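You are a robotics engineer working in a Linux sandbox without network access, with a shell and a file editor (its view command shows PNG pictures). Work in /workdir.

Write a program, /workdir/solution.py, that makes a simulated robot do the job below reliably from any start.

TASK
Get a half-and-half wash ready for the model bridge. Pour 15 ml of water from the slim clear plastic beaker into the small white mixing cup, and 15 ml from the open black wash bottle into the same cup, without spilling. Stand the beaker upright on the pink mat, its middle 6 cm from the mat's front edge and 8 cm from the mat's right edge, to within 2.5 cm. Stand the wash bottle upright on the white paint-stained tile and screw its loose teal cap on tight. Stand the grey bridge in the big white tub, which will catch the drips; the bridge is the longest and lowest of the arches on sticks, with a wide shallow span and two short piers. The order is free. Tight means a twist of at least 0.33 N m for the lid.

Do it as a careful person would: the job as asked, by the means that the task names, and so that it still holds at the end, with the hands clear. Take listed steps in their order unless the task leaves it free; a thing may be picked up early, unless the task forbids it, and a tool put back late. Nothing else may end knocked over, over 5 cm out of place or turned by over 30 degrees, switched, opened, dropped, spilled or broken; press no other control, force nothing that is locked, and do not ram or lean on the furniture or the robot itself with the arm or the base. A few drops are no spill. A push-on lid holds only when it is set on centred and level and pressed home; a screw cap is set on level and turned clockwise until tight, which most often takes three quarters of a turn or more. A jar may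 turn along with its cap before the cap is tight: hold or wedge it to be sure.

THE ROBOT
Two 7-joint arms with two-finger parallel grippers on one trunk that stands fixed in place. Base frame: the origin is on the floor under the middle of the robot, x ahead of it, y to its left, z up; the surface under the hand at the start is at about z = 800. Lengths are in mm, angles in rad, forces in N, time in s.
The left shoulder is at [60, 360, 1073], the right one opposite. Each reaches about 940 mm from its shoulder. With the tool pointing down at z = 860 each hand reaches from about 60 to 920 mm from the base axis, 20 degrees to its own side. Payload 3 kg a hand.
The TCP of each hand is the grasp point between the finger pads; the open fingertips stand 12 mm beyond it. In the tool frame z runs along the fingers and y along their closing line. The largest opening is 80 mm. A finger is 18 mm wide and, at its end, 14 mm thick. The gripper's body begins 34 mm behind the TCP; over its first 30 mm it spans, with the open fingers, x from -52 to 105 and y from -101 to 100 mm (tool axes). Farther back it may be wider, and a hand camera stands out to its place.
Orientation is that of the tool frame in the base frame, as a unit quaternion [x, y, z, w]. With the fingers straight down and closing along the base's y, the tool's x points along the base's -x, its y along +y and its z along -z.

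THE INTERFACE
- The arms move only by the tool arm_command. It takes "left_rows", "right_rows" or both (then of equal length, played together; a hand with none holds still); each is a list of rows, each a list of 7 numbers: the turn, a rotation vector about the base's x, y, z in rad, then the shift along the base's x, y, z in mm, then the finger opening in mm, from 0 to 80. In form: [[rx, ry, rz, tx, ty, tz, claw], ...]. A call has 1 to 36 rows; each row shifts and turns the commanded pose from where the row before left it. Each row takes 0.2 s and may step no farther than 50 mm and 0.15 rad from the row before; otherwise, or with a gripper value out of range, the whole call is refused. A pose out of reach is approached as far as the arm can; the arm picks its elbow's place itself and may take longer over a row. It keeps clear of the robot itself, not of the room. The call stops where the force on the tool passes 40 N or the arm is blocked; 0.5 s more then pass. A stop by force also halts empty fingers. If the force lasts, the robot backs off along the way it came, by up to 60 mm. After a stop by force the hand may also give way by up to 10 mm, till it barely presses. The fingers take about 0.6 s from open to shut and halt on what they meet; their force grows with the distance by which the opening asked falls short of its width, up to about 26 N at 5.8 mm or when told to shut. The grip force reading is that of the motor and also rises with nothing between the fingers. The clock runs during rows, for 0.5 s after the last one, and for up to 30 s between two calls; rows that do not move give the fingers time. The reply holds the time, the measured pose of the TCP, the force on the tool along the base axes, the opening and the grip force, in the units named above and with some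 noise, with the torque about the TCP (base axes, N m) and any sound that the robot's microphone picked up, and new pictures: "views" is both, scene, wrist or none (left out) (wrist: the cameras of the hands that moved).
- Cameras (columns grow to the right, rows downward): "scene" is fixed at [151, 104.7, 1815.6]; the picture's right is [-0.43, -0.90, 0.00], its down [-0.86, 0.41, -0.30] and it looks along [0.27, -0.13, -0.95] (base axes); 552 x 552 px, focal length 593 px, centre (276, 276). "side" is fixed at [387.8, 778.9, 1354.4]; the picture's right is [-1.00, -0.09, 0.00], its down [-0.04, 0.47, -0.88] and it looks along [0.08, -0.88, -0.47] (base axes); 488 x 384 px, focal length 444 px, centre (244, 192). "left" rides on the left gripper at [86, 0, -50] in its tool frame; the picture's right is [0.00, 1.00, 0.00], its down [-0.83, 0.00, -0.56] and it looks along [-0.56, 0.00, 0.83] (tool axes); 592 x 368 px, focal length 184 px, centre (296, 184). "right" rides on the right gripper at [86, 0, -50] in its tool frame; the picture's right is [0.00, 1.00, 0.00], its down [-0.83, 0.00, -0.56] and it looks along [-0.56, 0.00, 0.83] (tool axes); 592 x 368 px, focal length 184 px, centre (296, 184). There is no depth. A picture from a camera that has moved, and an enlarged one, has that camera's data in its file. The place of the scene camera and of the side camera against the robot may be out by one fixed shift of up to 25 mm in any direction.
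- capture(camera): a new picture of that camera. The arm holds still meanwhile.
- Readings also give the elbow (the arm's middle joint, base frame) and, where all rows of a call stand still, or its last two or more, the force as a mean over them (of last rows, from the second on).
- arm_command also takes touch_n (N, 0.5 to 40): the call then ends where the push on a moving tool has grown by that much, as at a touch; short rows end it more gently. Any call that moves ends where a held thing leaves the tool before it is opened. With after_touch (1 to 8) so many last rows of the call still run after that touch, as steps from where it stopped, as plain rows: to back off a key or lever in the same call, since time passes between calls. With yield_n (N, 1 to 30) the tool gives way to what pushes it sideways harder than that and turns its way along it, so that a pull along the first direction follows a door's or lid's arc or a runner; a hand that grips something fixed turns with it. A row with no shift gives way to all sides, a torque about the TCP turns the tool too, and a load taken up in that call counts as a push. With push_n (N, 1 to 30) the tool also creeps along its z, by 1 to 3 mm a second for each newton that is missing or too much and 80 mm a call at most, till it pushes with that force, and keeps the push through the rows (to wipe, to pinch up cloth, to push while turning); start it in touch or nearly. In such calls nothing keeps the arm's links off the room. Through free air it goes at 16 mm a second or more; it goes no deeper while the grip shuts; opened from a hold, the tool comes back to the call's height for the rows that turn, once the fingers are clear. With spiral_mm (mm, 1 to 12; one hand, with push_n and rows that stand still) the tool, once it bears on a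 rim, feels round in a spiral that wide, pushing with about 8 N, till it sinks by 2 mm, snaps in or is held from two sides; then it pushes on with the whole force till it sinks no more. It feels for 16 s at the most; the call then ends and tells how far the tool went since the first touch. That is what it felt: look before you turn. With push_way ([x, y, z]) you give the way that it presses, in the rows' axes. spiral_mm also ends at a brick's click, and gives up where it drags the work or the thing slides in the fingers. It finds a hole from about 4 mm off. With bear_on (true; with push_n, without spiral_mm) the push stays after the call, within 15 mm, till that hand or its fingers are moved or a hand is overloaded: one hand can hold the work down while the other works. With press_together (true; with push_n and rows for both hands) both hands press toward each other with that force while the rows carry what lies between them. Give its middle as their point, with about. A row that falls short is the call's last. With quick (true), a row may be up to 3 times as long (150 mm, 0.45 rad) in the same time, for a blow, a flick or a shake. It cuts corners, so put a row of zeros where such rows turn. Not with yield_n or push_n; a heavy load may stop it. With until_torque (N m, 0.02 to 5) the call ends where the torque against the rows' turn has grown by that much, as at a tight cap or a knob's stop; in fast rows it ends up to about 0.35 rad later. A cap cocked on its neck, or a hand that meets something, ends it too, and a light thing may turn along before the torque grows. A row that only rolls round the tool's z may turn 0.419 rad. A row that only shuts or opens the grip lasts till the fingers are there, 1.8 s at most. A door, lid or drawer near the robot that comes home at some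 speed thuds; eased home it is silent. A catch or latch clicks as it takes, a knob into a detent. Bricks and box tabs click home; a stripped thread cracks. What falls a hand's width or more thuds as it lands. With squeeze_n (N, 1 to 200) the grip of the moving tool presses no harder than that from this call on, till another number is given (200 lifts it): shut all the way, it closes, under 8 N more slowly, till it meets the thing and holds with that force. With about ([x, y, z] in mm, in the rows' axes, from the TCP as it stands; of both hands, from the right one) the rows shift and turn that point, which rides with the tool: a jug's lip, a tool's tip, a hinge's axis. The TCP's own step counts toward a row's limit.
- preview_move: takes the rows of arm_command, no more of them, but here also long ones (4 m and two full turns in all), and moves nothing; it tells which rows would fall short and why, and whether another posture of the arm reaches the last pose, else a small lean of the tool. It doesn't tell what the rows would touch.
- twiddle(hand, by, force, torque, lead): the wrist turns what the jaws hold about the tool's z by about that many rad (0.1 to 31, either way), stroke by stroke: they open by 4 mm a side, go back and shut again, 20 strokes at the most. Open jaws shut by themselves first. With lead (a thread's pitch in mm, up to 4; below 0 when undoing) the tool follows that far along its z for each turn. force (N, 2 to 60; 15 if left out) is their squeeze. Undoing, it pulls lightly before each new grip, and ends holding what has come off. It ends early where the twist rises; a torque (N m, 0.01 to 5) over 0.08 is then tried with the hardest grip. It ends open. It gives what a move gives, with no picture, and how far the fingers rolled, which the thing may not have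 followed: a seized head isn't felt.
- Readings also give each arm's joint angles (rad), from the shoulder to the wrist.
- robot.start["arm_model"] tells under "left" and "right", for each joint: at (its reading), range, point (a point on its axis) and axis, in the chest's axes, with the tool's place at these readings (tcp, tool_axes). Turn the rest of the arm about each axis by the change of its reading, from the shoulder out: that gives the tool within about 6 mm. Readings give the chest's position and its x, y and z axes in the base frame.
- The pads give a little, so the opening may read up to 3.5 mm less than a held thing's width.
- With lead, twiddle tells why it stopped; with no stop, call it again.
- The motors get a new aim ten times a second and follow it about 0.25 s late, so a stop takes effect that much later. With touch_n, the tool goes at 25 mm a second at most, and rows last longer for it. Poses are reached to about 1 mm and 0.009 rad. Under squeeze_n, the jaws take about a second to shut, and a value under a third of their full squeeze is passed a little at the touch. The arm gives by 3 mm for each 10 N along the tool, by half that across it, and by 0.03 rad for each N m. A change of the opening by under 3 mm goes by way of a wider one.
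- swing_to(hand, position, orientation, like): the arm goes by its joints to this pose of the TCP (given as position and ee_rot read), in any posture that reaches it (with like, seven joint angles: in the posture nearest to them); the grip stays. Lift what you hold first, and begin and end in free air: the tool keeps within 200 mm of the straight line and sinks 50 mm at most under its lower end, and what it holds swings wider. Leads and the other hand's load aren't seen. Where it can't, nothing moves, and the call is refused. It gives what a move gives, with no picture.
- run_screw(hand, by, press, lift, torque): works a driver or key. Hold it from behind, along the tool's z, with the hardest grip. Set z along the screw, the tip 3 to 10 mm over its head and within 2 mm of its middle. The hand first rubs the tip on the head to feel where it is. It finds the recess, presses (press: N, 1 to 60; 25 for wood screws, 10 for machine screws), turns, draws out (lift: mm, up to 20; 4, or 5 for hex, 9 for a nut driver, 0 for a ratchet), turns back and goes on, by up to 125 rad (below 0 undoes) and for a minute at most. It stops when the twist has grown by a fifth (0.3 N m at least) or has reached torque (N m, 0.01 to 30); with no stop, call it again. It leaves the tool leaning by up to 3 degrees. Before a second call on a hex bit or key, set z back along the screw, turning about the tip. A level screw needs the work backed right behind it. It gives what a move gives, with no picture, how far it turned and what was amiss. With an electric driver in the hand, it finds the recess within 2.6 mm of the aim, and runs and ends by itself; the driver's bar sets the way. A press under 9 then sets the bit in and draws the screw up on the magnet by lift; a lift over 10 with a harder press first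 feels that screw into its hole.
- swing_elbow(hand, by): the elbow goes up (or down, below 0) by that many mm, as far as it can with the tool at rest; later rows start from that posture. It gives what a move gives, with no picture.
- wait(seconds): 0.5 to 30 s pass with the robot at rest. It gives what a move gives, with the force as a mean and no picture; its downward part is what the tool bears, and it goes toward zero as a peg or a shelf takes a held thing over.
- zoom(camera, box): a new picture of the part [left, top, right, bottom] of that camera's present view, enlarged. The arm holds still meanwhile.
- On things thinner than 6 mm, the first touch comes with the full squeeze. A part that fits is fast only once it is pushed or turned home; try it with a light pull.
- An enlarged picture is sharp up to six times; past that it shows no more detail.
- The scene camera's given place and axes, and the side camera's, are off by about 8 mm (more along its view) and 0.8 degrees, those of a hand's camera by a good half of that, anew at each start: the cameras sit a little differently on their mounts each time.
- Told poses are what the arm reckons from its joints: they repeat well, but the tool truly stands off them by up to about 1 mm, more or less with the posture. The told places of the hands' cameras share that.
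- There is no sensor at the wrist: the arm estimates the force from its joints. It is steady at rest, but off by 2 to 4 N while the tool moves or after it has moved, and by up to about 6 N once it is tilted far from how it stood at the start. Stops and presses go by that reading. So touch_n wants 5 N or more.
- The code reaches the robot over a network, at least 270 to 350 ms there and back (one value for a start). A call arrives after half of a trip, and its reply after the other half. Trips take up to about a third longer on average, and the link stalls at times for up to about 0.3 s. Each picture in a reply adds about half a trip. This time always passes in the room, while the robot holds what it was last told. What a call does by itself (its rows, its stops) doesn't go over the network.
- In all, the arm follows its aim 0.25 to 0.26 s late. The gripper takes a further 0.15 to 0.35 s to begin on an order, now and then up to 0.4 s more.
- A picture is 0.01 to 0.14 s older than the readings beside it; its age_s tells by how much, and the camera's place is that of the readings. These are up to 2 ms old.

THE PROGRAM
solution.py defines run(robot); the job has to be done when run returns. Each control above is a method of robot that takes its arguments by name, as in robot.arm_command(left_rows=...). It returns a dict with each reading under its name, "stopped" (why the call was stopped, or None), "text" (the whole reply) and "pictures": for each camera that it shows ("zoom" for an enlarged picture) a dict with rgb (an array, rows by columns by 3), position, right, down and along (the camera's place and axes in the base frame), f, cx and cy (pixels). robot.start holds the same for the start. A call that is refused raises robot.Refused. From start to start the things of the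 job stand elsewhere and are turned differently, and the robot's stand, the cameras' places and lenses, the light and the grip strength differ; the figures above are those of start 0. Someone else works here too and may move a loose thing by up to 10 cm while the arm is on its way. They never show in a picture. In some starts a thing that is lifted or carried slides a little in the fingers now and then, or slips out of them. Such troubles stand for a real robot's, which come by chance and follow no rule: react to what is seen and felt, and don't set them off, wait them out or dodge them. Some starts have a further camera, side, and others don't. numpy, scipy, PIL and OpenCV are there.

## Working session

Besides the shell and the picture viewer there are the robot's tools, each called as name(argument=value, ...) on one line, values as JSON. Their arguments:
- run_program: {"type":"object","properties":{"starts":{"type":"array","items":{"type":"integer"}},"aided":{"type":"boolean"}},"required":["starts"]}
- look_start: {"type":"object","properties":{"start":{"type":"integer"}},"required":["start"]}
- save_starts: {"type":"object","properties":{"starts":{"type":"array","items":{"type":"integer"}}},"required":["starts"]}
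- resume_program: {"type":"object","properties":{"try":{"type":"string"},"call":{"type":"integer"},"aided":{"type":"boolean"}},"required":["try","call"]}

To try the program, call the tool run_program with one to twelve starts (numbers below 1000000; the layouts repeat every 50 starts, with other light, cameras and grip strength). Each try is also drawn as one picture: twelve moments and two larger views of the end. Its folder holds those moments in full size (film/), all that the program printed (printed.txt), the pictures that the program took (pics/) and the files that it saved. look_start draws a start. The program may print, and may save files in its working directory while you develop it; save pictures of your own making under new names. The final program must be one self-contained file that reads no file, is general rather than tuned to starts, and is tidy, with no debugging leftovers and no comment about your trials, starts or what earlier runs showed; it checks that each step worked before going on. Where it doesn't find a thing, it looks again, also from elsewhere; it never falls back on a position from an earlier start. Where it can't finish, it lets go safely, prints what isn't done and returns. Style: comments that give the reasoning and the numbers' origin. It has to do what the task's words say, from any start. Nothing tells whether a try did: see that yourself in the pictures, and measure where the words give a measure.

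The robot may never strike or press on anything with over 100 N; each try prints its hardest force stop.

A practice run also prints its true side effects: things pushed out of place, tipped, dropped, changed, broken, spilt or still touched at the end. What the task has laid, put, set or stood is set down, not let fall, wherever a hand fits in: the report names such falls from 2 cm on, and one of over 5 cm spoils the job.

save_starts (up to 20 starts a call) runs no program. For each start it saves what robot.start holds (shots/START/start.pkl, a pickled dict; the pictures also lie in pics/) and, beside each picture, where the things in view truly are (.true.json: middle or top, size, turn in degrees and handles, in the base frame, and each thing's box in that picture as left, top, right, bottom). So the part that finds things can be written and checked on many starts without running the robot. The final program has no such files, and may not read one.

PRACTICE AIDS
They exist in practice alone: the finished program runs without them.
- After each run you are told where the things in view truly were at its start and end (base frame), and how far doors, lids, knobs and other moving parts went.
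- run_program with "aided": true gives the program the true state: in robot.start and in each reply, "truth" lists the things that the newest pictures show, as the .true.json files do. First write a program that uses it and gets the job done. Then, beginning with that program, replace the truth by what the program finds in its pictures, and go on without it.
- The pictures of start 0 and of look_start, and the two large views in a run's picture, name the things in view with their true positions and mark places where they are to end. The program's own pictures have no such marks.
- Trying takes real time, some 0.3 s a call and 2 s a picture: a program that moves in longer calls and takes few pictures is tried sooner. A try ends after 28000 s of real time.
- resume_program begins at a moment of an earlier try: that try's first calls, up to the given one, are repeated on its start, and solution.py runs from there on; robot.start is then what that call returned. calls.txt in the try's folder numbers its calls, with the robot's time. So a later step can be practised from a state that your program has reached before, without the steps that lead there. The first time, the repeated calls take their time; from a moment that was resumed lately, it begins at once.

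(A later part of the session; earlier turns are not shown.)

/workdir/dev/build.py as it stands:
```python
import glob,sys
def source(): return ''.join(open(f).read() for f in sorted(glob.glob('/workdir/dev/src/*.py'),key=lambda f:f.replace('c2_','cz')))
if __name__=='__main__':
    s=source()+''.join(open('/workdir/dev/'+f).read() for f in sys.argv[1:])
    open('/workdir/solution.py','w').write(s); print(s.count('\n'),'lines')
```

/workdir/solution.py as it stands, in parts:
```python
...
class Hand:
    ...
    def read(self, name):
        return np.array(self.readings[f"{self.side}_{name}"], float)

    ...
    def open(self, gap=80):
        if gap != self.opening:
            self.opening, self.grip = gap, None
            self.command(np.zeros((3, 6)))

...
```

run_program(starts=[225,222,226,227,228,229,230,231], aided=true)

```text
start 225: the program ran to its end; ended at 432 s after 186 calls; force stops 0; side effects: none; picture: runs/043_start225/film.png
truly, at the start (base frame, mm): water beaker middle [476.0, -136.0, 836.0], turned -32.0 degrees; mixing cup middle [397.0, -230.0, 821.0], turned 28.0 degrees; craft mat middle [900.0, 70.0, 792.0], turned -90.0 degrees; wash bottle middle [459.0, -2.0, 845.0], turned -131.0 degrees; palette tile middle [472.0, 131.0, 803.0], turned -175.0 degrees; low model bridge arch middle [872.0, 209.0, 810.0], turned -104.0 degrees; slop tub middle [398.0, 362.0, 840.0], turned -161.0 degrees; booth fan switch middle [806.0, 192.0, 1181.0], turned to -24.0 degrees (shut -24.0, open 24.0); booth light switch middle [820.0, 138.0, 1181.0], turned to 24.0 degrees (shut -24.0, open 24.0); airbrush trigger middle [717.0, 600.0, 893.0], slid to -0.0 (shut 0.0, open 4.0); left-hand stone wing wall middle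 [787.0, 435.0, 811.0], turned -85.0 degrees; lid middle [420.0, 220.0, 808.0], turned -90.0 degrees; left-hand brick wing wall middle [832.0, 373.0, 811.0], turned -121.0 degrees; left-hand brick wing wall middle [695.0, -124.0, 806.0], turned -87.0 degrees; airbrush middle [723.0, 600.0, 842.0], turned -90.0 degrees; right-hand brick wing wall middle [690.0, -55.0, 806.0], turned -93.0 degrees
truly, at the end (base frame, mm): water beaker middle [659.0, -319.0, 838.0], turned -121.0 degrees; mixing cup middle [397.0, -230.0, 821.0], turned 28.0 degrees; craft mat middle [900.0, 70.0, 792.0], turned -90.0 degrees; wash bottle middle [424.0, 55.0, 852.0], turned -19.0 degrees; palette tile middle [424.0, 53.0, 803.0], turned -172.0 degrees; low model bridge arch middle [394.0, 325.0, 859.0], turned 31.0 degrees; slop tub middle [401.0, 363.0, 840.0], turned -161.0 degrees
truly, parts that move: booth fan switch turns from -24 (shut) to 24 (open) degrees: -24 at the start, -24 to -24 on the way, -24 at the end; booth light switch turns from -24 (shut) to 24 (open) degrees: 24 at the start, 24 to 24 on the way, 24 at the end; airbrush trigger slides from 0 (shut) to 4 (open) mm: -0 at the start, -0 to -0 on the way, -0 at the end
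bo 71.2:6.2 | bo 75.4:15.4 | The cup shows 15.4 ml from the bottle.
be 50.9:5.3 | be 55.2:13.9 | The cup shows 13.9 ml from the beaker.
The cap is tight at 0.55 N m.

start 222: the program ran to its end; ended at 437 s after 188 calls; force stops 0; side effects: none; picture: runs/043_start222/film.png
truly, at the start (base frame, mm): water beaker middle [327.0, -455.0, 836.0], turned -43.0 degrees; mixing cup middle [512.0, -201.0, 821.0], turned 110.0 degrees; craft mat middle [850.0, 20.0, 792.0], turned -90.0 degrees; wash bottle middle [396.0, -127.0, 845.0], turned -90.0 degrees; palette tile middle [359.0, 74.0, 803.0], turned 153.0 degrees; low model bridge arch middle [821.0, 159.0, 810.0], turned -104.0 degrees; slop tub middle [446.0, 451.0, 840.0], turned -1.0 degrees; booth fan switch middle [756.0, 142.0, 1181.0], turned to -24.0 degrees (shut -24.0, open 24.0); booth light switch middle [770.0, 88.0, 1181.0], turned to 24.0 degrees (shut -24.0, open 24.0); lid middle [370.0, 170.0, 808.0], turned -90.0 degrees; flat paintbrush middle [705.0, -340.0, 806.0], turned 86.0 degrees; right-hand stone wing wall middle [645.0, -32.0, 806.0], turned -88.0 degrees; left-hand brick wing wall middle [645.0, -174.0, 806.0], turned -87.0 degrees; mixing cup middle [760.0, -390.0, 823.0], turned -70.0 degrees; left-hand brick wing wall middle [782.0, 324.0, 811.0], turned -121.0 degrees; right-hand brick wing wall middle [640.0, -104.0, 806.0], turned -93.0 degrees
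truly, at the end (base frame, mm): water beaker middle [611.0, -370.0, 838.0], turned -133.0 degrees; mixing cup middle [512.0, -201.0, 821.0], turned 110.0 degrees; craft mat middle [850.0, 20.0, 792.0], turned -90.0 degrees; wash bottle middle [359.0, 74.0, 852.0], turned 44.0 degrees; palette tile middle [359.0, 74.0, 803.0], turned 153.0 degrees; low model bridge arch middle [483.0, 435.0, 860.0], turned 105.0 degrees; slop tub middle [446.0, 454.0, 840.0], turned 1.0 degrees; sponge middle [595.0, 650.0, 816.0]
truly, parts that move: booth fan switch turns from -24 (shut) to 24 (open) degrees: -24 at the start, -24 to -24 on the way, -24 at the end; booth light switch turns from -24 (shut) to 24 (open) degrees: 24 at the start, 24 to 24 on the way, 24 at the end; airbrush trigger slides from 0 (shut) to 4 (open) mm: -0 at the start, -0 to -0 on the way, -0 at the end
bo 71.2:5.6 | bo 75.4:13.5 | bo 74.8:14.4 | The cup shows 14.4 ml from the bottle.
be 50.9:6.4 | be 55.1:15.0 | The cup shows 15.0 ml from the beaker.
The cap is tight at 0.48 N m.

start 226: the program ran to its end; ended at 427 s after 183 calls; force stops 0; side effects: none; picture: runs/043_start226/film.png
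truly, at the start (base frame, mm): water beaker middle [424.0, -229.0, 836.0], turned 56.0 degrees; mixing cup middle [398.0, -4.0, 821.0], turned -147.0 degrees; craft mat middle [850.0, 70.0, 792.0], turned -90.0 degrees; wash bottle middle [527.0, -111.0, 845.0], turned 42.0 degrees; palette tile middle [496.0, 177.0, 805.0], turned -122.0 degrees; low model bridge arch middle [822.0, 209.0, 810.0], turned -104.0 degrees; slop tub middle [391.0, 443.0, 840.0], turned 139.0 degrees; booth fan switch middle [756.0, 192.0, 1181.0], turned to -24.0 degrees (shut -24.0, open 24.0); booth light switch middle [770.0, 138.0, 1181.0], turned to 24.0 degrees (shut -24.0, open 24.0); flat paintbrush middle [705.0, -290.0, 806.0], turned 86.0 degrees; left-hand brick wing wall middle [645.0, -124.0, 806.0], turned -87.0 degrees; left-hand stone wing wall middle [737.0, 435.0, 811.0], turned -85.0 degrees; left-hand brick wing wall middle [782.0, 373.0, 811.0], turned -121.0 degrees; airbrush trigger middle [667.0, 600.0, 893.0], slid to -0.0 (shut 0.0, open 4.0); mixing cup middle [760.0, -340.0, 823.0], turned -70.0 degrees; right-hand brick wing wall middle [640.0, -55.0, 806.0], turned -93.0 degrees
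truly, at the end (base frame, mm): water beaker middle [608.0, -322.0, 838.0], turned -94.0 degrees; mixing cup middle [398.0, -4.0, 821.0], turned -147.0 degrees; craft mat middle [850.0, 70.0, 792.0], turned -90.0 degrees; wash bottle middle [496.0, 176.0, 853.0], turned -32.0 degrees; palette tile middle [496.0, 177.0, 805.0], turned -122.0 degrees; low model bridge arch middle [379.0, 400.0, 860.0], turned 27.0 degrees; slop tub middle [391.0, 443.0, 840.0], turned 139.0 degrees; sponge middle [595.0, 700.0, 816.0]
truly, parts that move: booth fan switch turns from -24 (shut) to 24 (open) degrees: -24 at the start, -24 to -24 on the way, -24 at the end; booth light switch turns from -24 (shut) to 24 (open) degrees: 24 at the start, 24 to 24 on the way, 24 at the end; airbrush trigger slides from 0 (shut) to 4 (open) mm: -0 at the start, -0 to -0 on the way, -0 at the end
bo 71.2:7.0 | bo 75.1:15.7 | The cup shows 15.7 ml from the bottle.
be 50.9:5.3 | be 55.1:15.4 | The cup shows 15.4 ml from the beaker.
The cap is tight at 0.78 N m.

start 227: the program ran to its end; ended at 413 s after 184 calls; force stops 0; side effects: none; picture: runs/043_start227/film.png
truly, at the start (base frame, mm): water beaker middle [499.0, -345.0, 836.0], turned -55.0 degrees; mixing cup middle [377.0, -362.0, 821.0], turned 3.0 degrees; craft mat middle [850.0, 20.0, 792.0], turned -90.0 degrees; wash bottle middle [453.0, -97.0, 845.0], turned 5.0 degrees; palette tile middle [369.0, 11.0, 803.0], turned -18.0 degrees; low model bridge arch middle [821.0, 159.0, 810.0], turned -104.0 degrees; slop tub middle [448.0, 367.0, 840.0], turned 159.0 degrees; booth fan switch middle [756.0, 142.0, 1181.0], turned to -24.0 degrees (shut -24.0, open 24.0); booth light switch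 middle [770.0, 88.0, 1181.0], turned to 24.0 degrees (shut -24.0, open 24.0); lid middle [370.0, 170.0, 808.0], turned -90.0 degrees; flat paintbrush middle [705.0, -340.0, 806.0], turned 86.0 degrees; mixing cup middle [760.0, -390.0, 823.0], turned -70.0 degrees; left-hand brick wing wall middle [645.0, -174.0, 806.0], turned -87.0 degrees; right-hand stone wing wall middle [645.0, -32.0, 806.0], turned -88.0 degrees; right-hand brick wing wall middle [640.0, -104.0, 806.0], turned -93.0 degrees; rinse jar middle [810.0, -520.0, 842.0], turned -90.0 degrees
truly, at the end (base frame, mm): water beaker middle [609.0, -369.0, 838.0], turned 20.0 degrees; mixing cup middle [377.0, -362.0, 821.0], turned 3.0 degrees; craft mat middle [850.0, 20.0, 792.0], turned -90.0 degrees; wash bottle middle [369.0, 11.0, 852.0], turned 108.0 degrees; palette tile middle [369.0, 11.0, 803.0], turned -18.0 degrees; low model bridge arch middle [480.0, 338.0, 860.0], turned 90.0 degrees; slop tub middle [448.0, 367.0, 840.0], turned 159.0 degrees
truly, parts that move: booth fan switch turns from -24 (shut) to 24 (open) degrees: -24 at the start, -24 to -24 on the way, -24 at the end; booth light switch turns from -24 (shut) to 24 (open) degrees: 24 at the start, 24 to 24 on the way, 24 at the end; airbrush trigger slides from 0 (shut) to 4 (open) mm: -0 at the start, -0 to -0 on the way, -0 at the end; top bench drawer unit drawer slides from 0 (shut) to 475 (open) mm: 0 at the start, 0 to 0 on the way, 0 at the end
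bo 71.2:6.6 | bo 75.3:15.4 | The cup shows 15.4 ml from the bottle.
be 50.9:3.5 | be 56.2:15.7 | The cup shows 15.7 ml from the beaker.
The cap is tight at 0.49 N m.

start 228: the program ran to its end; ended at 417 s after 183 calls; force stops 0; side effects: none; picture: runs/043_start228/film.png
truly, at the start (base frame, mm): water beaker middle [440.0, -275.0, 836.0], turned -10.0 degrees; mixing cup middle [344.0, -297.0, 821.0], turned -53.0 degrees; craft mat middle [850.0, 20.0, 792.0], turned -90.0 degrees; wash bottle middle [513.0, -164.0, 845.0], turned -80.0 degrees; palette tile middle [379.0, -94.0, 803.0], turned 174.0 degrees; low model bridge arch middle [821.0, 159.0, 810.0], turned -104.0 degrees; slop tub middle [433.0, 351.0, 840.0], turned 104.0 degrees; lid middle [370.0, 170.0, 808.0], turned -90.0 degrees; flat paintbrush middle [705.0, -340.0, 806.0], turned 86.0 degrees; left-hand brick wing wall middle [645.0, -174.0, 806.0], turned -87.0 degrees; mixing cup middle [760.0, -390.0, 823.0], turned -70.0 degrees; booth fan switch middle [756.0, 142.0, 1181.0], turned to -24.0 degrees (shut -24.0, open 24.0); booth light switch middle [770.0, 88.0, 1181.0], turned to 24.0 degrees (shut -24.0, open 24.0); right-hand brick wing wall middle [640.0, -105.0, 806.0], turned -93.0 degrees
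truly, at the end (base frame, mm): water beaker middle [611.0, -370.0, 838.0], turned -99.0 degrees; mixing cup middle [344.0, -297.0, 821.0], turned -53.0 degrees; craft mat middle [850.0, 20.0, 792.0], turned -90.0 degrees; wash bottle middle [378.0, -93.0, 852.0], turned -109.0 degrees; palette tile middle [379.0, -94.0, 803.0], turned 174.0 degrees; low model bridge arch middle [456.0, 320.0, 860.0], turned 74.0 degrees; slop tub middle [434.0, 354.0, 840.0], turned 106.0 degrees; sponge middle [595.0, 650.0, 816.0]
truly, parts that move: booth fan switch turns from -24 (shut) to 24 (open) degrees: -24 at the start, -24 to -24 on the way, -24 at the end; booth light switch turns from -24 (shut) to 24 (open) degrees: 24 at the start, 24 to 24 on the way, 24 at the end; airbrush trigger slides from 0 (shut) to 4 (open) mm: -0 at the start, -0 to -0 on the way, -0 at the end
bo 71.2:5.7 | bo 75.4:15.0 | The cup shows 15.0 ml from the bottle.
be 50.9:4.0 | be 55.9:16.8 | The cup shows 16.8 ml from the beaker.
The cap is tight at 0.65 N m.

start 229: the program ran to its end; ended at 526 s after 222 calls; force stops 0; side effects: none; picture: runs/043_start229/film.png
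truly, at the start (base frame, mm): water beaker middle [507.0, -407.0, 836.0], turned -159.0 degrees; mixing cup middle [412.0, -192.0, 821.0], turned 18.0 degrees; craft mat middle [850.0, 70.0, 792.0], turned -90.0 degrees; wash bottle middle [517.0, 121.0, 845.0], turned -100.0 degrees; palette tile middle [356.0, 93.0, 803.0], turned 40.0 degrees; low model bridge arch middle [822.0, 209.0, 810.0], turned -104.0 degrees; slop tub middle [392.0, 379.0, 840.0], turned -99.0 degrees; booth light switch middle [770.0, 138.0, 1181.0], turned to 24.0 degrees (shut -24.0, open 24.0); lid middle [370.0, 220.0, 808.0], turned -90.0 degrees; left-hand brick wing wall middle [645.0, -124.0, 806.0], turned -87.0 degrees; right-hand brick wing wall middle [640.0, -55.0, 806.0], turned -93.0 degrees; flat paintbrush middle [705.0, -290.0, 806.0], turned 86.0 degrees; right-hand stone wing wall middle [645.0, 18.0, 806.0], turned -88.0 degrees; left-hand brick wing wall middle [792.0, -138.0, 806.0], turned -92.0 degrees; mixing cup middle [760.0, -340.0, 823.0], turned -70.0 degrees; right-hand stone wing wall middle [790.0, -73.0, 806.0], turned -87.0 degrees
truly, at the end (base frame, mm): water beaker middle [609.0, -317.0, 838.0], turned 111.0 degrees; mixing cup middle [412.0, -192.0, 821.0], turned 18.0 degrees; craft mat middle [850.0, 70.0, 792.0], turned -90.0 degrees; wash bottle middle [379.0, 42.0, 852.0], turned 15.0 degrees; palette tile middle [379.0, 41.0, 803.0], turned 40.0 degrees; low model bridge arch middle [364.0, 348.0, 860.0], turned -1.0 degrees; slop tub middle [392.0, 379.0, 840.0], turned -99.0 degrees
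truly, parts that move: booth light switch turns from -24 (shut) to 24 (open) degrees: 24 at the start, 24 to 24 on the way, 24 at the end; airbrush trigger slides from 0 (shut) to 4 (open) mm: -0 at the start, -0 to -0 on the way, -0 at the end
bo 71.2:5.4 | bo 75.4:14.7 | The cup shows 14.7 ml from the bottle.
be 50.9:4.2 | be 55.8:15.2 | The cup shows 15.2 ml from the beaker.
The cap is tight at 0.48 N m.
Trouble: the tile is not where it was

start 230: the program ran to its end; ended at 411 s after 184 calls; force stops 0; side effects: none; picture: runs/043_start230/film.png
truly, at the start (base frame, mm): water beaker middle [380.0, -292.0, 836.0], turned 112.0 degrees; mixing cup middle [488.0, -319.0, 821.0], turned 132.0 degrees; craft mat middle [900.0, -30.0, 792.0], turned -90.0 degrees; wash bottle middle [366.0, -114.0, 845.0], turned 155.0 degrees; palette tile middle [417.0, -1.0, 803.0], turned -7.0 degrees; low model bridge arch middle [871.0, 109.0, 810.0], turned -104.0 degrees; slop tub middle [419.0, 392.0, 840.0], turned 126.0 degrees; booth fan switch middle [806.0, 92.0, 1181.0], turned to -24.0 degrees (shut -24.0, open 24.0); booth light switch middle [820.0, 38.0, 1181.0], turned to 24.0 degrees (shut -24.0, open 24.0); lid middle [420.0, 120.0, 808.0], turned -90.0 degrees; left-hand brick wing wall middle [695.0, -224.0, 806.0], turned -87.0 degrees; right-hand brick wing wall middle [690.0, -154.0, 806.0], turned -93.0 degrees; flat paintbrush middle [755.0, -390.0, 806.0], turned 86.0 degrees; right-hand stone wing wall middle [695.0, -82.0, 806.0], turned -88.0 degrees
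truly, at the end (base frame, mm): water beaker middle [661.0, -416.0, 838.0], turned 142.0 degrees; mixing cup middle [488.0, -319.0, 821.0], turned 132.0 degrees; craft mat middle [900.0, -30.0, 792.0], turned -90.0 degrees; wash bottle middle [415.0, -1.0, 852.0], turned -29.0 degrees; palette tile middle [417.0, -1.0, 803.0], turned -7.0 degrees; low model bridge arch middle [421.0, 350.0, 860.0], turned 44.0 degrees; slop tub middle [419.0, 392.0, 840.0], turned 125.0 degrees
truly, parts that move: booth fan switch turns from -24 (shut) to 24 (open) degrees: -24 at the start, -24 to -24 on the way, -24 at the end; booth light switch turns from -24 (shut) to 24 (open) degrees: 24 at the start, 24 to 24 on the way, 24 at the end; airbrush trigger slides from 0 (shut) to 4 (open) mm: -0 at the start, -0 to -0 on the way, -0 at the end; small spray bottle trigger turns from 0 (shut) to 20 (open) degrees: -0 at the start, -0 to -0 on the way, -0 at the end
bo 71.2:6.2 | bo 75.4:15.0 | The cup shows 15.0 ml from the bottle.
be 50.9:5.0 | be 55.3:15.6 | The cup shows 15.6 ml from the beaker.
The cap is tight at 0.48 N m.

start 231: the program ran to its end; ended at 414 s after 185 calls; force stops 0; side effects: none; picture: runs/043_start231/film.png
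truly, at the start (base frame, mm): water beaker middle [438.0, -460.0, 836.0], turned -29.0 degrees; mixing cup middle [428.0, -351.0, 821.0], turned -102.0 degrees; craft mat middle [900.0, -30.0, 792.0], turned -90.0 degrees; wash bottle middle [494.0, 17.0, 845.0], turned 8.0 degrees; palette tile middle [440.0, -165.0, 803.0], turned -64.0 degrees; low model bridge arch middle [871.0, 109.0, 810.0], turned -104.0 degrees; slop tub middle [453.0, 297.0, 840.0], turned 10.0 degrees; booth fan switch middle [806.0, 92.0, 1181.0], turned to -24.0 degrees (shut -24.0, open 24.0); booth light switch middle [820.0, 38.0, 1181.0], turned to 24.0 degrees (shut -24.0, open 24.0); lid middle [420.0, 120.0, 808.0], turned -90.0 degrees; airbrush trigger middle [717.0, 500.0, 893.0], slid to -0.0 (shut 0.0, open 4.0); left-hand stone wing wall middle [787.0, 335.0, 811.0], turned -85.0 degrees; left-hand brick wing wall middle [832.0, 273.0, 811.0], turned -121.0 degrees; left-hand brick wing wall middle [695.0, -224.0, 806.0], turned -87.0 degrees; airbrush middle [723.0, 500.0, 842.0], turned -90.0 degrees; right-hand brick wing wall middle [690.0, -155.0, 806.0], turned -93.0 degrees
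truly, at the end (base frame, mm): water beaker middle [662.0, -419.0, 838.0], turned -120.0 degrees; mixing cup middle [428.0, -351.0, 821.0], turned -102.0 degrees; craft mat middle [900.0, -30.0, 792.0], turned -90.0 degrees; wash bottle middle [441.0, -164.0, 852.0], turned 15.0 degrees; palette tile middle [440.0, -165.0, 803.0], turned -64.0 degrees; low model bridge arch middle [437.0, 330.0, 860.0], turned -119.0 degrees; slop tub middle [451.0, 291.0, 840.0], turned 15.0 degrees
truly, parts that move: booth fan switch turns from -24 (shut) to 24 (open) degrees: -24 at the start, -24 to -24 on the way, -24 at the end; booth light switch turns from -24 (shut) to 24 (open) degrees: 24 at the start, 24 to 24 on the way, 24 at the end; airbrush trigger slides from 0 (shut) to 4 (open) mm: -0 at the start, -0 to -0 on the way, -0 at the end
bo 71.2:10.1 | bo 73.4:14.6 | The cup shows 14.6 ml from the bottle.
be 50.9:6.4 | be 55.1:15.6 | The cup shows 15.6 ml from the beaker.
The cap is tight at 0.55 N m.
```

```bash
cd /workdir/dev; python3 build.py; wc -l /workdir/solution.py; grep -n "pickle\|open(\|log.txt\|truth" /workdir/solution.py | head; python3 -c "
import ast,sys
ast.parse(open('/workdir/solution.py').read()); print('ok')"
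```

```text
1666 lines
1666 /workdir/solution.py
863:    def open(self, gap=80):
1150:                hand.open()
1156:        hand.open(grip.opening)
1179:        hand.open(grip.opening)
1187:                hand.open()
1191:                    hand.open(min(hand.read("finger_gap") + 45, 80))
1199:            hand.open()
1209:                hand.open()
1454:        hand.open()
1475:        helper.open()
ok
```

run_program(starts=[232,233,234,235,236,237,238,239,240,241])

```text
start 232: the program ran to its end; ended at 447 s after 196 calls; force stops 0; side effects: none; picture: runs/044_start232/film.png
truly, at the start (base frame, mm): water beaker middle [404.0, -160.0, 836.0], turned 178.0 degrees; mixing cup middle [480.0, -190.0, 821.0], turned 118.0 degrees; craft mat middle [850.0, 20.0, 792.0], turned -90.0 degrees; wash bottle middle [483.0, -88.0, 845.0], turned 118.0 degrees; palette tile middle [430.0, 67.0, 803.0], turned -60.0 degrees; low model bridge arch middle [821.0, 159.0, 810.0], turned -104.0 degrees; slop tub middle [368.0, 266.0, 840.0], turned 102.0 degrees; booth fan switch middle [756.0, 142.0, 1181.0], turned to -24.0 degrees (shut -24.0, open 24.0); booth light switch middle [770.0, 88.0, 1181.0], turned to 24.0 degrees (shut -24.0, open 24.0); left-hand brick wing wall middle [782.0, 324.0, 811.0], turned -121.0 degrees; left-hand stone wing wall middle [737.0, 385.0, 811.0], turned -85.0 degrees; right-hand stone wing wall middle [645.0, -32.0, 806.0], turned -88.0 degrees; lid middle [370.0, 170.0, 808.0], turned -90.0 degrees; stone tunnel portal middle [928.0, 255.0, 833.0], turned -92.0 degrees; brick tunnel portal middle [866.0, 362.0, 817.0], turned -63.0 degrees; left-hand stone wing wall middle [789.0, -27.0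, 806.0], turned -94.0 degrees
truly, at the end (base frame, mm): water beaker middle [610.0, -370.0, 838.0], turned -46.0 degrees; mixing cup middle [480.0, -190.0, 821.0], turned 118.0 degrees; craft mat middle [850.0, 20.0, 792.0], turned -90.0 degrees; wash bottle middle [429.0, 67.0, 852.0], turned 179.0 degrees; palette tile middle [430.0, 67.0, 803.0], turned -60.0 degrees; low model bridge arch middle [337.0, 232.0, 860.0], turned -1.0 degrees; slop tub middle [368.0, 266.0, 840.0], turned 102.0 degrees; sponge middle [595.0, 650.0, 816.0]
truly, parts that move: booth fan switch turns from -24 (shut) to 24 (open) degrees: -24 at the start, -24 to -24 on the way, -24 at the end; booth light switch turns from -24 (shut) to 24 (open) degrees: 24 at the start, 24 to 24 on the way, 24 at the end
The cup shows 21.1 ml from the bottle.
The cup shows 14.9 ml from the beaker.
The cap is tight at 0.45 N m.

start 233: the program ran to its end; ended at 399 s after 181 calls; force stops 0; side effects: none; picture: runs/044_start233/film.png
truly, at the start (base frame, mm): water beaker middle [508.0, -208.0, 836.0], turned 151.0 degrees; mixing cup middle [325.0, -125.0, 821.0], turned 106.0 degrees; craft mat middle [850.0, 20.0, 792.0], turned -90.0 degrees; wash bottle middle [444.0, -56.0, 845.0], turned 37.0 degrees; palette tile middle [496.0, 91.0, 805.0], turned -29.0 degrees; low model bridge arch middle [821.0, 159.0, 810.0], turned -104.0 degrees; slop tub middle [454.0, 378.0, 840.0], turned 163.0 degrees; booth fan switch middle [756.0, 142.0, 1181.0], turned to -24.0 degrees (shut -24.0, open 24.0); booth light switch middle [770.0, 88.0, 1181.0], turned to 24.0 degrees (shut -24.0, open 24.0); flat paintbrush middle [705.0, -340.0, 806.0], turned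 86.0 degrees; mixing cup middle [760.0, -390.0, 823.0], turned -70.0 degrees; left-hand brick wing wall middle [645.0, -174.0, 806.0], turned -87.0 degrees; left-hand brick wing wall middle [782.0, 323.0, 811.0], turned -121.0 degrees; left-hand stone wing wall middle [737.0, 385.0, 811.0], turned -85.0 degrees; right-hand brick wing wall middle [640.0, -105.0, 806.0], turned -93.0 degrees; stone tunnel portal middle [928.0, 255.0, 833.0], turned -92.0 degrees
truly, at the end (base frame, mm): water beaker middle [611.0, -369.0, 838.0], turned 46.0 degrees; mixing cup middle [325.0, -125.0, 821.0], turned 106.0 degrees; craft mat middle [850.0, 20.0, 792.0], turned -90.0 degrees; wash bottle middle [497.0, 91.0, 853.0], turned 23.0 degrees; palette tile middle [496.0, 91.0, 805.0], turned -29.0 degrees; low model bridge arch middle [489.0, 346.0, 860.0], turned 90.0 degrees; slop tub middle [454.0, 378.0, 840.0], turned 162.0 degrees; sponge middle [595.0, 650.0, 816.0]
truly, parts that move: booth fan switch turns from -24 (shut) to 24 (open) degrees: -24 at the start, -24 to -24 on the way, -24 at the end; booth light switch turns from -24 (shut) to 24 (open) degrees: 24 at the start, 24 to 24 on the way, 24 at the end; airbrush trigger slides from 0 (shut) to 4 (open) mm: -0 at the start, -0 to -0 on the way, -0 at the end
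The cup shows 15.2 ml from the bottle.
The cup shows 14.6 ml from the beaker.
The cap is tight at 0.52 N m.

start 234: the program ran to its end; ended at 398 s after 179 calls; force stops 0; side effects: none; picture: runs/044_start234/film.png
truly, at the start (base frame, mm): water beaker middle [454.0, -269.0, 836.0], turned 18.0 degrees; mixing cup middle [373.0, -317.0, 821.0], turned -66.0 degrees; craft mat middle [850.0, 70.0, 792.0], turned -90.0 degrees; wash bottle middle [338.0, -169.0, 845.0], turned -30.0 degrees; palette tile middle [393.0, -12.0, 803.0], turned 38.0 degrees; low model bridge arch middle [821.0, 209.0, 810.0], turned -104.0 degrees; slop tub middle [372.0, 459.0, 840.0], turned 112.0 degrees; booth fan switch middle [756.0, 192.0, 1181.0], turned to -24.0 degrees (shut -24.0, open 24.0); booth light switch middle [770.0, 138.0, 1181.0], turned to 24.0 degrees (shut -24.0, open 24.0); flat paintbrush middle [705.0, -290.0, 806.0], turned 86.0 degrees; mixing cup middle [760.0, -340.0, 823.0], turned -70.0 degrees; left-hand brick wing wall middle [645.0, -124.0, 806.0], turned -87.0 degrees; lid middle [370.0, 220.0, 808.0], turned -90.0 degrees; right-hand stone wing wall middle [645.0, 18.0, 806.0], turned -88.0 degrees; rinse jar middle [810.0, -470.0, 842.0], turned -90.0 degrees; left-hand brick wing wall middle [782.0, 374.0, 811.0], turned -121.0 degrees
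truly, at the end (base frame, mm): water beaker middle [609.0, -318.0, 838.0], turned 93.0 degrees; mixing cup middle [373.0, -317.0, 821.0], turned -66.0 degrees; craft mat middle [850.0, 70.0, 792.0], turned -90.0 degrees; wash bottle middle [393.0, -13.0, 852.0], turned 11.0 degrees; palette tile middle [393.0, -12.0, 803.0], turned 38.0 degrees; low model bridge arch middle [363.0, 417.0, 860.0], turned 30.0 degrees; slop tub middle [372.0, 459.0, 840.0], turned 112.0 degrees; sponge middle [595.0, 700.0, 816.0]
truly, parts that move: booth fan switch turns from -24 (shut) to 24 (open) degrees: -24 at the start, -24 to -24 on the way, -24 at the end; booth light switch turns from -24 (shut) to 24 (open) degrees: 24 at the start, 24 to 24 on the way, 24 at the end; airbrush trigger slides from 0 (shut) to 4 (open) mm: -0 at the start, -0 to -0 on the way, -0 at the end
The cup shows 15.2 ml from the bottle.
The cup shows 17.1 ml from the beaker.
The cap is tight at 0.50 N m.

start 235: the program ran to its end; ended at 389 s after 177 calls; force stops 0; side effects: none; picture: runs/044_start235/film.png
truly, at the start (base frame, mm): water beaker middle [419.0, -282.0, 836.0], turned -29.0 degrees; mixing cup middle [354.0, -179.0, 821.0], turned -148.0 degrees; craft mat middle [850.0, 20.0, 792.0], turned -90.0 degrees; wash bottle middle [511.0, -227.0, 845.0], turned -20.0 degrees; palette tile middle [356.0, -58.0, 803.0], turned 8.0 degrees; low model bridge arch middle [821.0, 159.0, 810.0], turned -104.0 degrees; slop tub middle [494.0, 207.0, 840.0], turned 110.0 degrees; booth fan switch middle [756.0, 142.0, 1181.0], turned to -24.0 degrees (shut -24.0, open 24.0); booth light switch middle [770.0, 88.0, 1181.0], turned to 24.0 degrees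 (shut -24.0, open 24.0); flat paintbrush middle [705.0, -340.0, 806.0], turned 86.0 degrees; right-hand stone wing wall middle [645.0, -32.0, 806.0], turned -88.0 degrees; lid middle [370.0, 170.0, 808.0], turned -90.0 degrees; mixing cup middle [760.0, -390.0, 823.0], turned -70.0 degrees; left-hand brick wing wall middle [645.0, -174.0, 806.0], turned -87.0 degrees; right-hand brick wing wall middle [640.0, -104.0, 806.0], turned -93.0 degrees; left-hand brick wing wall middle [782.0, 324.0, 811.0], turned -121.0 degrees
truly, at the end (base frame, mm): water beaker middle [607.0, -371.0, 838.0], turned -117.0 degrees; mixing cup middle [354.0, -179.0, 821.0], turned -148.0 degrees; craft mat middle [850.0, 20.0, 792.0], turned -90.0 degrees; wash bottle middle [356.0, -59.0, 852.0], turned 60.0 degrees; palette tile middle [356.0, -58.0, 803.0], turned 8.0 degrees; low model bridge arch middle [495.0, 244.0, 860.0], turned -148.0 degrees; slop tub middle [489.0, 205.0, 840.0], turned 112.0 degrees; sponge middle [595.0, 650.0, 816.0]
truly, parts that move: booth fan switch turns from -24 (shut) to 24 (open) degrees: -24 at the start, -24 to -24 on the way, -24 at the end; booth light switch turns from -24 (shut) to 24 (open) degrees: 24 at the start, 24 to 24 on the way, 24 at the end; airbrush trigger slides from 0 (shut) to 4 (open) mm: -0 at the start, -0 to -0 on the way, -0 at the end
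The cup shows 15.0 ml from the bottle.
The cup shows 15.3 ml from the beaker.
The cap is tight at 0.48 N m.

start 236: the program ran to its end; ended at 438 s after 192 calls; force stops 0; side effects: none; picture: runs/044_start236/film.png
truly, at the start (base frame, mm): water beaker middle [368.0, -279.0, 836.0], turned 80.0 degrees; mixing cup middle [390.0, -145.0, 821.0], turned -150.0 degrees; craft mat middle [850.0, 70.0, 792.0], turned -90.0 degrees; wash bottle middle [495.0, 95.0, 845.0], turned 132.0 degrees; palette tile middle [352.0, -23.0, 803.0], turned -49.0 degrees; low model bridge arch middle [822.0, 209.0, 810.0], turned -104.0 degrees; slop tub middle [376.0, 117.0, 840.0], turned 4.0 degrees; booth fan switch middle [756.0, 192.0, 1181.0], turned to -24.0 degrees (shut -24.0, open 24.0); booth light switch middle [770.0, 138.0, 1181.0], turned to 24.0 degrees (shut -24.0, open 24.0); left-hand brick wing wall middle [645.0, -124.0, 806.0], turned -87.0 degrees; lid middle [370.0, 220.0, 808.0], turned -90.0 degrees; flat paintbrush middle [705.0, -290.0, 806.0], turned 86.0 degrees; right-hand brick wing wall middle [640.0, -55.0, 806.0], turned -93.0 degrees; mixing cup middle [760.0, -340.0, 823.0], turned -70.0 degrees; left-hand brick wing wall middle [792.0, -138.0, 806.0], turned -92.0 degrees; right-hand stone wing wall middle [645.0, 18.0, 806.0], turned -88.0 degrees
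truly, at the end (base frame, mm): water beaker middle [612.0, -321.0, 838.0], turned -85.0 degrees; mixing cup middle [390.0, -145.0, 821.0], turned -150.0 degrees; craft mat middle [850.0, 70.0, 792.0], turned -90.0 degrees; wash bottle middle [352.0, -24.0, 852.0], turned -68.0 degrees; palette tile middle [352.0, -23.0, 803.0], turned -49.0 degrees; low model bridge arch middle [373.0, 160.0, 860.0], turned -134.0 degrees; slop tub middle [376.0, 117.0, 840.0], turned 4.0 degrees; sponge middle [595.0, 700.0, 816.0]
truly, parts that move: booth fan switch turns from -24 (shut) to 24 (open) degrees: -24 at the start, -24 to -24 on the way, -24 at the end; booth light switch turns from -24 (shut) to 24 (open) degrees: 24 at the start, 24 to 24 on the way, 24 at the end; airbrush trigger slides from 0 (shut) to 4 (open) mm: -0 at the start, -0 to -0 on the way, -0 at the end; shaker cup slides from 0 (shut) to 4 (open) mm: -0 at the start, -0 to -0 on the way, -0 at the end
The cup shows 16.2 ml from the bottle.
The cup shows 19.7 ml from the beaker.
The cap is tight at 0.49 N m.

start 237: the program ran to its end; ended at 435 s after 182 calls; force stops 0; side effects: none; picture: runs/044_start237/film.png
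truly, at the start (base frame, mm): water beaker middle [303.0, -254.0, 836.0], turned -7.0 degrees; mixing cup middle [470.0, -350.0, 821.0], turned -115.0 degrees; craft mat middle [800.0, 20.0, 792.0], turned -90.0 degrees; wash bottle middle [464.0, 30.0, 845.0], turned 20.0 degrees; palette tile middle [428.0, -149.0, 803.0], turned 150.0 degrees; low model bridge arch middle [771.0, 159.0, 810.0], turned -104.0 degrees; slop tub middle [348.0, 303.0, 840.0], turned 68.0 degrees; booth fan switch middle [706.0, 142.0, 1181.0], turned to -24.0 degrees (shut -24.0, open 24.0); booth light switch middle [720.0, 88.0, 1181.0], turned to 24.0 degrees (shut -24.0, open 24.0); left-hand brick wing wall middle [595.0, -174.0, 806.0], turned -87.0 degrees; flat paintbrush middle [655.0, -340.0, 806.0], turned 86.0 degrees; lid middle [320.0, 170.0, 808.0], turned -90.0 degrees; right-hand brick wing wall middle [590.0, -105.0, 806.0], turned -93.0 degrees; mixing cup middle [710.0, -390.0, 823.0], turned -70.0 degrees
truly, at the end (base frame, mm): water beaker middle [558.0, -371.0, 838.0], turned 53.0 degrees; mixing cup middle [470.0, -350.0, 821.0], turned -115.0 degrees; craft mat middle [800.0, 20.0, 792.0], turned -90.0 degrees; wash bottle middle [428.0, -149.0, 852.0], turned 114.0 degrees; palette tile middle [428.0, -149.0, 803.0], turned 150.0 degrees; low model bridge arch middle [304.0, 289.0, 860.0], turned -30.0 degrees; slop tub middle [348.0, 303.0, 840.0], turned 68.0 degrees; sponge middle [545.0, 650.0, 816.0]
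truly, parts that move: booth fan switch turns from -24 (shut) to 24 (open) degrees: -24 at the start, -24 to -24 on the way, -24 at the end; booth light switch turns from -24 (shut) to 24 (open) degrees: 24 at the start, 24 to 24 on the way, 24 at the end; airbrush trigger slides from 0 (shut) to 4 (open) mm: -0 at the start, -0 to -0 on the way, -0 at the end; small spray bottle trigger turns from 0 (shut) to 20 (open) degrees: -0 at the start, -0 to -0 on the way, -0 at the end
The cup shows 15.0 ml from the bottle.
The cup shows 17.5 ml from the beaker.
The cap is tight at 0.71 N m.

start 238: the program ran to its end; ended at 494 s after 217 calls; force stops 0; side effects: none; picture: runs/044_start238/film.png
truly, at the start (base frame, mm): water beaker middle [448.0, -425.0, 836.0], turned -32.0 degrees; mixing cup middle [351.0, -305.0, 821.0], turned -73.0 degrees; craft mat middle [850.0, 20.0, 792.0], turned -90.0 degrees; wash bottle middle [365.0, -211.0, 845.0], turned 156.0 degrees; palette tile middle [401.0, -37.0, 803.0], turned 145.0 degrees; low model bridge arch middle [821.0, 159.0, 810.0], turned -104.0 degrees; slop tub middle [417.0, 413.0, 840.0], turned 122.0 degrees; lid middle [370.0, 170.0, 808.0], turned -90.0 degrees; flat paintbrush middle [705.0, -340.0, 806.0], turned 86.0 degrees; mixing cup middle [760.0, -390.0, 823.0], turned -70.0 degrees; left-hand brick wing wall middle [645.0, -174.0, 806.0], turned -87.0 degrees; rinse jar middle [810.0, -520.0, 842.0], turned -90.0 degrees; booth fan switch middle [756.0, 142.0, 1181.0], turned to -24.0 degrees (shut -24.0, open 24.0); booth light switch middle [770.0, 88.0, 1181.0], turned to 24.0 degrees (shut -24.0, open 24.0)
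truly, at the end (base frame, mm): water beaker middle [611.0, -368.0, 838.0], turned -91.0 degrees; mixing cup middle [351.0, -305.0, 821.0], turned -73.0 degrees; craft mat middle [850.0, 20.0, 792.0], turned -90.0 degrees; wash bottle middle [401.0, -39.0, 852.0], turned 165.0 degrees; palette tile middle [401.0, -37.0, 803.0], turned 145.0 degrees; low model bridge arch middle [440.0, 376.0, 860.0], turned 75.0 degrees; slop tub middle [417.0, 413.0, 840.0], turned 122.0 degrees; sponge middle [595.0, 650.0, 816.0]
truly, parts that move: booth fan switch turns from -24 (shut) to 24 (open) degrees: -24 at the start, -24 to -24 on the way, -24 at the end; booth light switch turns from -24 (shut) to 24 (open) degrees: 24 at the start, 24 to 24 on the way, 24 at the end; airbrush trigger slides from 0 (shut) to 4 (open) mm: -0 at the start, -0 to -0 on the way, -0 at the end; small spray bottle trigger turns from 0 (shut) to 20 (open) degrees: -0 at the start, -0 to -0 on the way, -0 at the end
Trouble: the bottle has slipped in the fingers
The cup shows 13.8 ml from the bottle.
The cup shows 23.7 ml from the beaker.
The cap is tight at 0.70 N m.

start 239: the program ran to its end; ended at 404 s after 181 calls; force stops 0; side effects: none; picture: runs/044_start239/film.png
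truly, at the start (base frame, mm): water beaker middle [399.0, -371.0, 836.0], turned 10.0 degrees; mixing cup middle [438.0, -216.0, 821.0], turned -144.0 degrees; craft mat middle [900.0, 70.0, 792.0], turned -90.0 degrees; wash bottle middle [473.0, 2.0, 845.0], turned 146.0 degrees; palette tile middle [550.0, 153.0, 805.0], turned -55.0 degrees; low model bridge arch middle [871.0, 209.0, 810.0], turned -104.0 degrees; slop tub middle [490.0, 359.0, 840.0], turned 49.0 degrees; booth fan switch middle [806.0, 192.0, 1181.0], turned to -24.0 degrees (shut -24.0, open 24.0); booth light switch middle [820.0, 138.0, 1181.0], turned to 24.0 degrees (shut -24.0, open 24.0); lid middle [420.0, 220.0, 808.0], turned -90.0 degrees; flat paintbrush middle [755.0, -290.0, 806.0], turned 86.0 degrees; mixing cup middle [810.0, -340.0, 823.0], turned -70.0 degrees; left-hand brick wing wall middle [695.0, -124.0, 806.0], turned -87.0 degrees; airbrush trigger middle [717.0, 600.0, 893.0], slid to -0.0 (shut 0.0, open 4.0); left-hand stone wing wall middle [787.0, 435.0, 811.0], turned -85.0 degrees; left-hand brick wing wall middle [832.0, 374.0, 811.0], turned -121.0 degrees
truly, at the end (base frame, mm): water beaker middle [661.0, -317.0, 838.0], turned -110.0 degrees; mixing cup middle [438.0, -216.0, 821.0], turned -144.0 degrees; craft mat middle [900.0, 70.0, 792.0], turned -90.0 degrees; wash bottle middle [549.0, 152.0, 853.0], turned -135.0 degrees; palette tile middle [550.0, 153.0, 805.0], turned -55.0 degrees; low model bridge arch middle [478.0, 398.0, 860.0], turned -121.0 degrees; slop tub middle [490.0, 359.0, 840.0], turned 49.0 degrees
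truly, parts that move: booth fan switch turns from -24 (shut) to 24 (open) degrees: -24 at the start, -24 to -24 on the way, -24 at the end; booth light switch turns from -24 (shut) to 24 (open) degrees: 24 at the start, 24 to 24 on the way, 24 at the end; airbrush trigger slides from 0 (shut) to 4 (open) mm: -0 at the start, -0 to -0 on the way, -0 at the end; top bench drawer unit drawer slides from 0 (shut) to 475 (open) mm: 0 at the start, 0 to 0 on the way, 0 at the end
The cup shows 15.4 ml from the bottle.
The cup shows 16.0 ml from the beaker.
The cap is tight at 0.45 N m.

start 240: the program ran to its end; ended at 784 s after 337 calls; force stops 0; side effects: spilled 18 ml or g; something was spilt; picture: runs/044_start240/film.png
truly, at the start (base frame, mm): water beaker middle [447.0, -523.0, 836.0], turned 92.0 degrees; mixing cup middle [474.0, -195.0, 821.0], turned 78.0 degrees; craft mat middle [900.0, -30.0, 792.0], turned -90.0 degrees; wash bottle middle [535.0, 70.0, 845.0], turned 137.0 degrees; palette tile middle [415.0, -67.0, 803.0], turned 73.0 degrees; low model bridge arch middle [871.0, 109.0, 810.0], turned -104.0 degrees; slop tub middle [424.0, 336.0, 840.0], turned -13.0 degrees; booth fan switch middle [806.0, 92.0, 1181.0], turned to -24.0 degrees (shut -24.0, open 24.0); booth light switch middle [820.0, 38.0, 1181.0], turned to 24.0 degrees (shut -24.0, open 24.0); lid middle [420.0, 120.0, 808.0], turned -90.0 degrees; right-hand stone wing wall middle [695.0, -82.0, 806.0], turned -88.0 degrees; right-hand brick wing wall middle [690.0, -155.0, 806.0], turned -93.0 degrees; left-hand brick wing wall middle [695.0, -224.0, 806.0], turned -87.0 degrees
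truly, at the end (base frame, mm): water beaker middle [545.0, -120.0, 836.0], turned 92.0 degrees; mixing cup middle [474.0, -195.0, 821.0], turned 78.0 degrees; craft mat middle [900.0, -30.0, 792.0], turned -90.0 degrees; wash bottle middle [416.0, -66.0, 852.0], turned 45.0 degrees; palette tile middle [415.0, -67.0, 803.0], turned 73.0 degrees; low model bridge arch middle [424.0, 290.0, 860.0], turned 42.0 degrees; slop tub middle [424.0, 336.0, 840.0], turned -13.0 degrees
truly, parts that move: booth fan switch turns from -24 (shut) to 24 (open) degrees: -24 at the start, -24 to -24 on the way, -24 at the end; booth light switch turns from -24 (shut) to 24 (open) degrees: 24 at the start, 24 to 24 on the way, 24 at the end; airbrush trigger slides from 0 (shut) to 4 (open) mm: -0 at the start, -0 to -0 on the way, -0 at the end; small spray bottle trigger turns from 0 (shut) to 20 (open) degrees: -0 at the start, -0 to -0 on the way, -0 at the end
The cup shows 47.5 ml from the bottle.
Trouble: the cup is not where it was
Trouble: the beaker is not in sight
Trouble: the beaker is not in sight
Trouble: the beaker is not in sight
Trouble: the beaker is not in sight
Trouble: the beaker is not in sight
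Trouble: the beaker is not in sight
Trouble: the beaker is not in sight
The cap is tight at 0.46 N m.
Not done: stand the beaker on the mat

start 241: the program ran to its end; ended at 433 s after 184 calls; force stops 0; side effects: none; picture: runs/044_start241/film.png
truly, at the start (base frame, mm): water beaker middle [410.0, -152.0, 836.0], turned 168.0 degrees; mixing cup middle [408.0, -70.0, 821.0], turned -56.0 degrees; craft mat middle [900.0, 70.0, 792.0], turned -90.0 degrees; wash bottle middle [547.0, -192.0, 845.0], turned 51.0 degrees; palette tile middle [384.0, 127.0, 803.0], turned 76.0 degrees; low model bridge arch middle [872.0, 209.0, 810.0], turned -104.0 degrees; slop tub middle [544.0, 181.0, 840.0], turned 176.0 degrees; booth fan switch middle [806.0, 192.0, 1181.0], turned to -24.0 degrees (shut -24.0, open 24.0); booth light switch middle [820.0, 138.0, 1181.0], turned to 24.0 degrees (shut -24.0, open 24.0); flat paintbrush middle [755.0, -290.0, 806.0], turned 86.0 degrees; lid middle [420.0, 220.0, 808.0], turned -90.0 degrees; right-hand stone wing wall middle [695.0, 18.0, 806.0], turned -88.0 degrees; left-hand brick wing wall middle [695.0, -124.0, 806.0], turned -87.0 degrees; mixing cup middle [810.0, -340.0, 823.0], turned -70.0 degrees; right-hand brick wing wall middle [690.0, -55.0, 806.0], turned -93.0 degrees
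truly, at the end (base frame, mm): water beaker middle [661.0, -319.0, 838.0], turned 107.0 degrees; mixing cup middle [408.0, -70.0, 821.0], turned -56.0 degrees; craft mat middle [900.0, 70.0, 792.0], turned -90.0 degrees; wash bottle middle [386.0, 127.0, 852.0], turned 159.0 degrees; palette tile middle [384.0, 127.0, 803.0], turned 76.0 degrees; low model bridge arch middle [561.0, 218.0, 860.0], turned -164.0 degrees; slop tub middle [544.0, 181.0, 840.0], turned 176.0 degrees
truly, parts that move: booth fan switch turns from -24 (shut) to 24 (open) degrees: -24 at the start, -24 to -24 on the way, -24 at the end; booth light switch turns from -24 (shut) to 24 (open) degrees: 24 at the start, 24 to 24 on the way, 24 at the end; airbrush trigger slides from 0 (shut) to 4 (open) mm: -0 at the start, -0 to -0 on the way, -0 at the end
The cup shows 14.7 ml from the bottle.
The cup shows 14.9 ml from the beaker.
The cap is tight at 0.68 N m.
```

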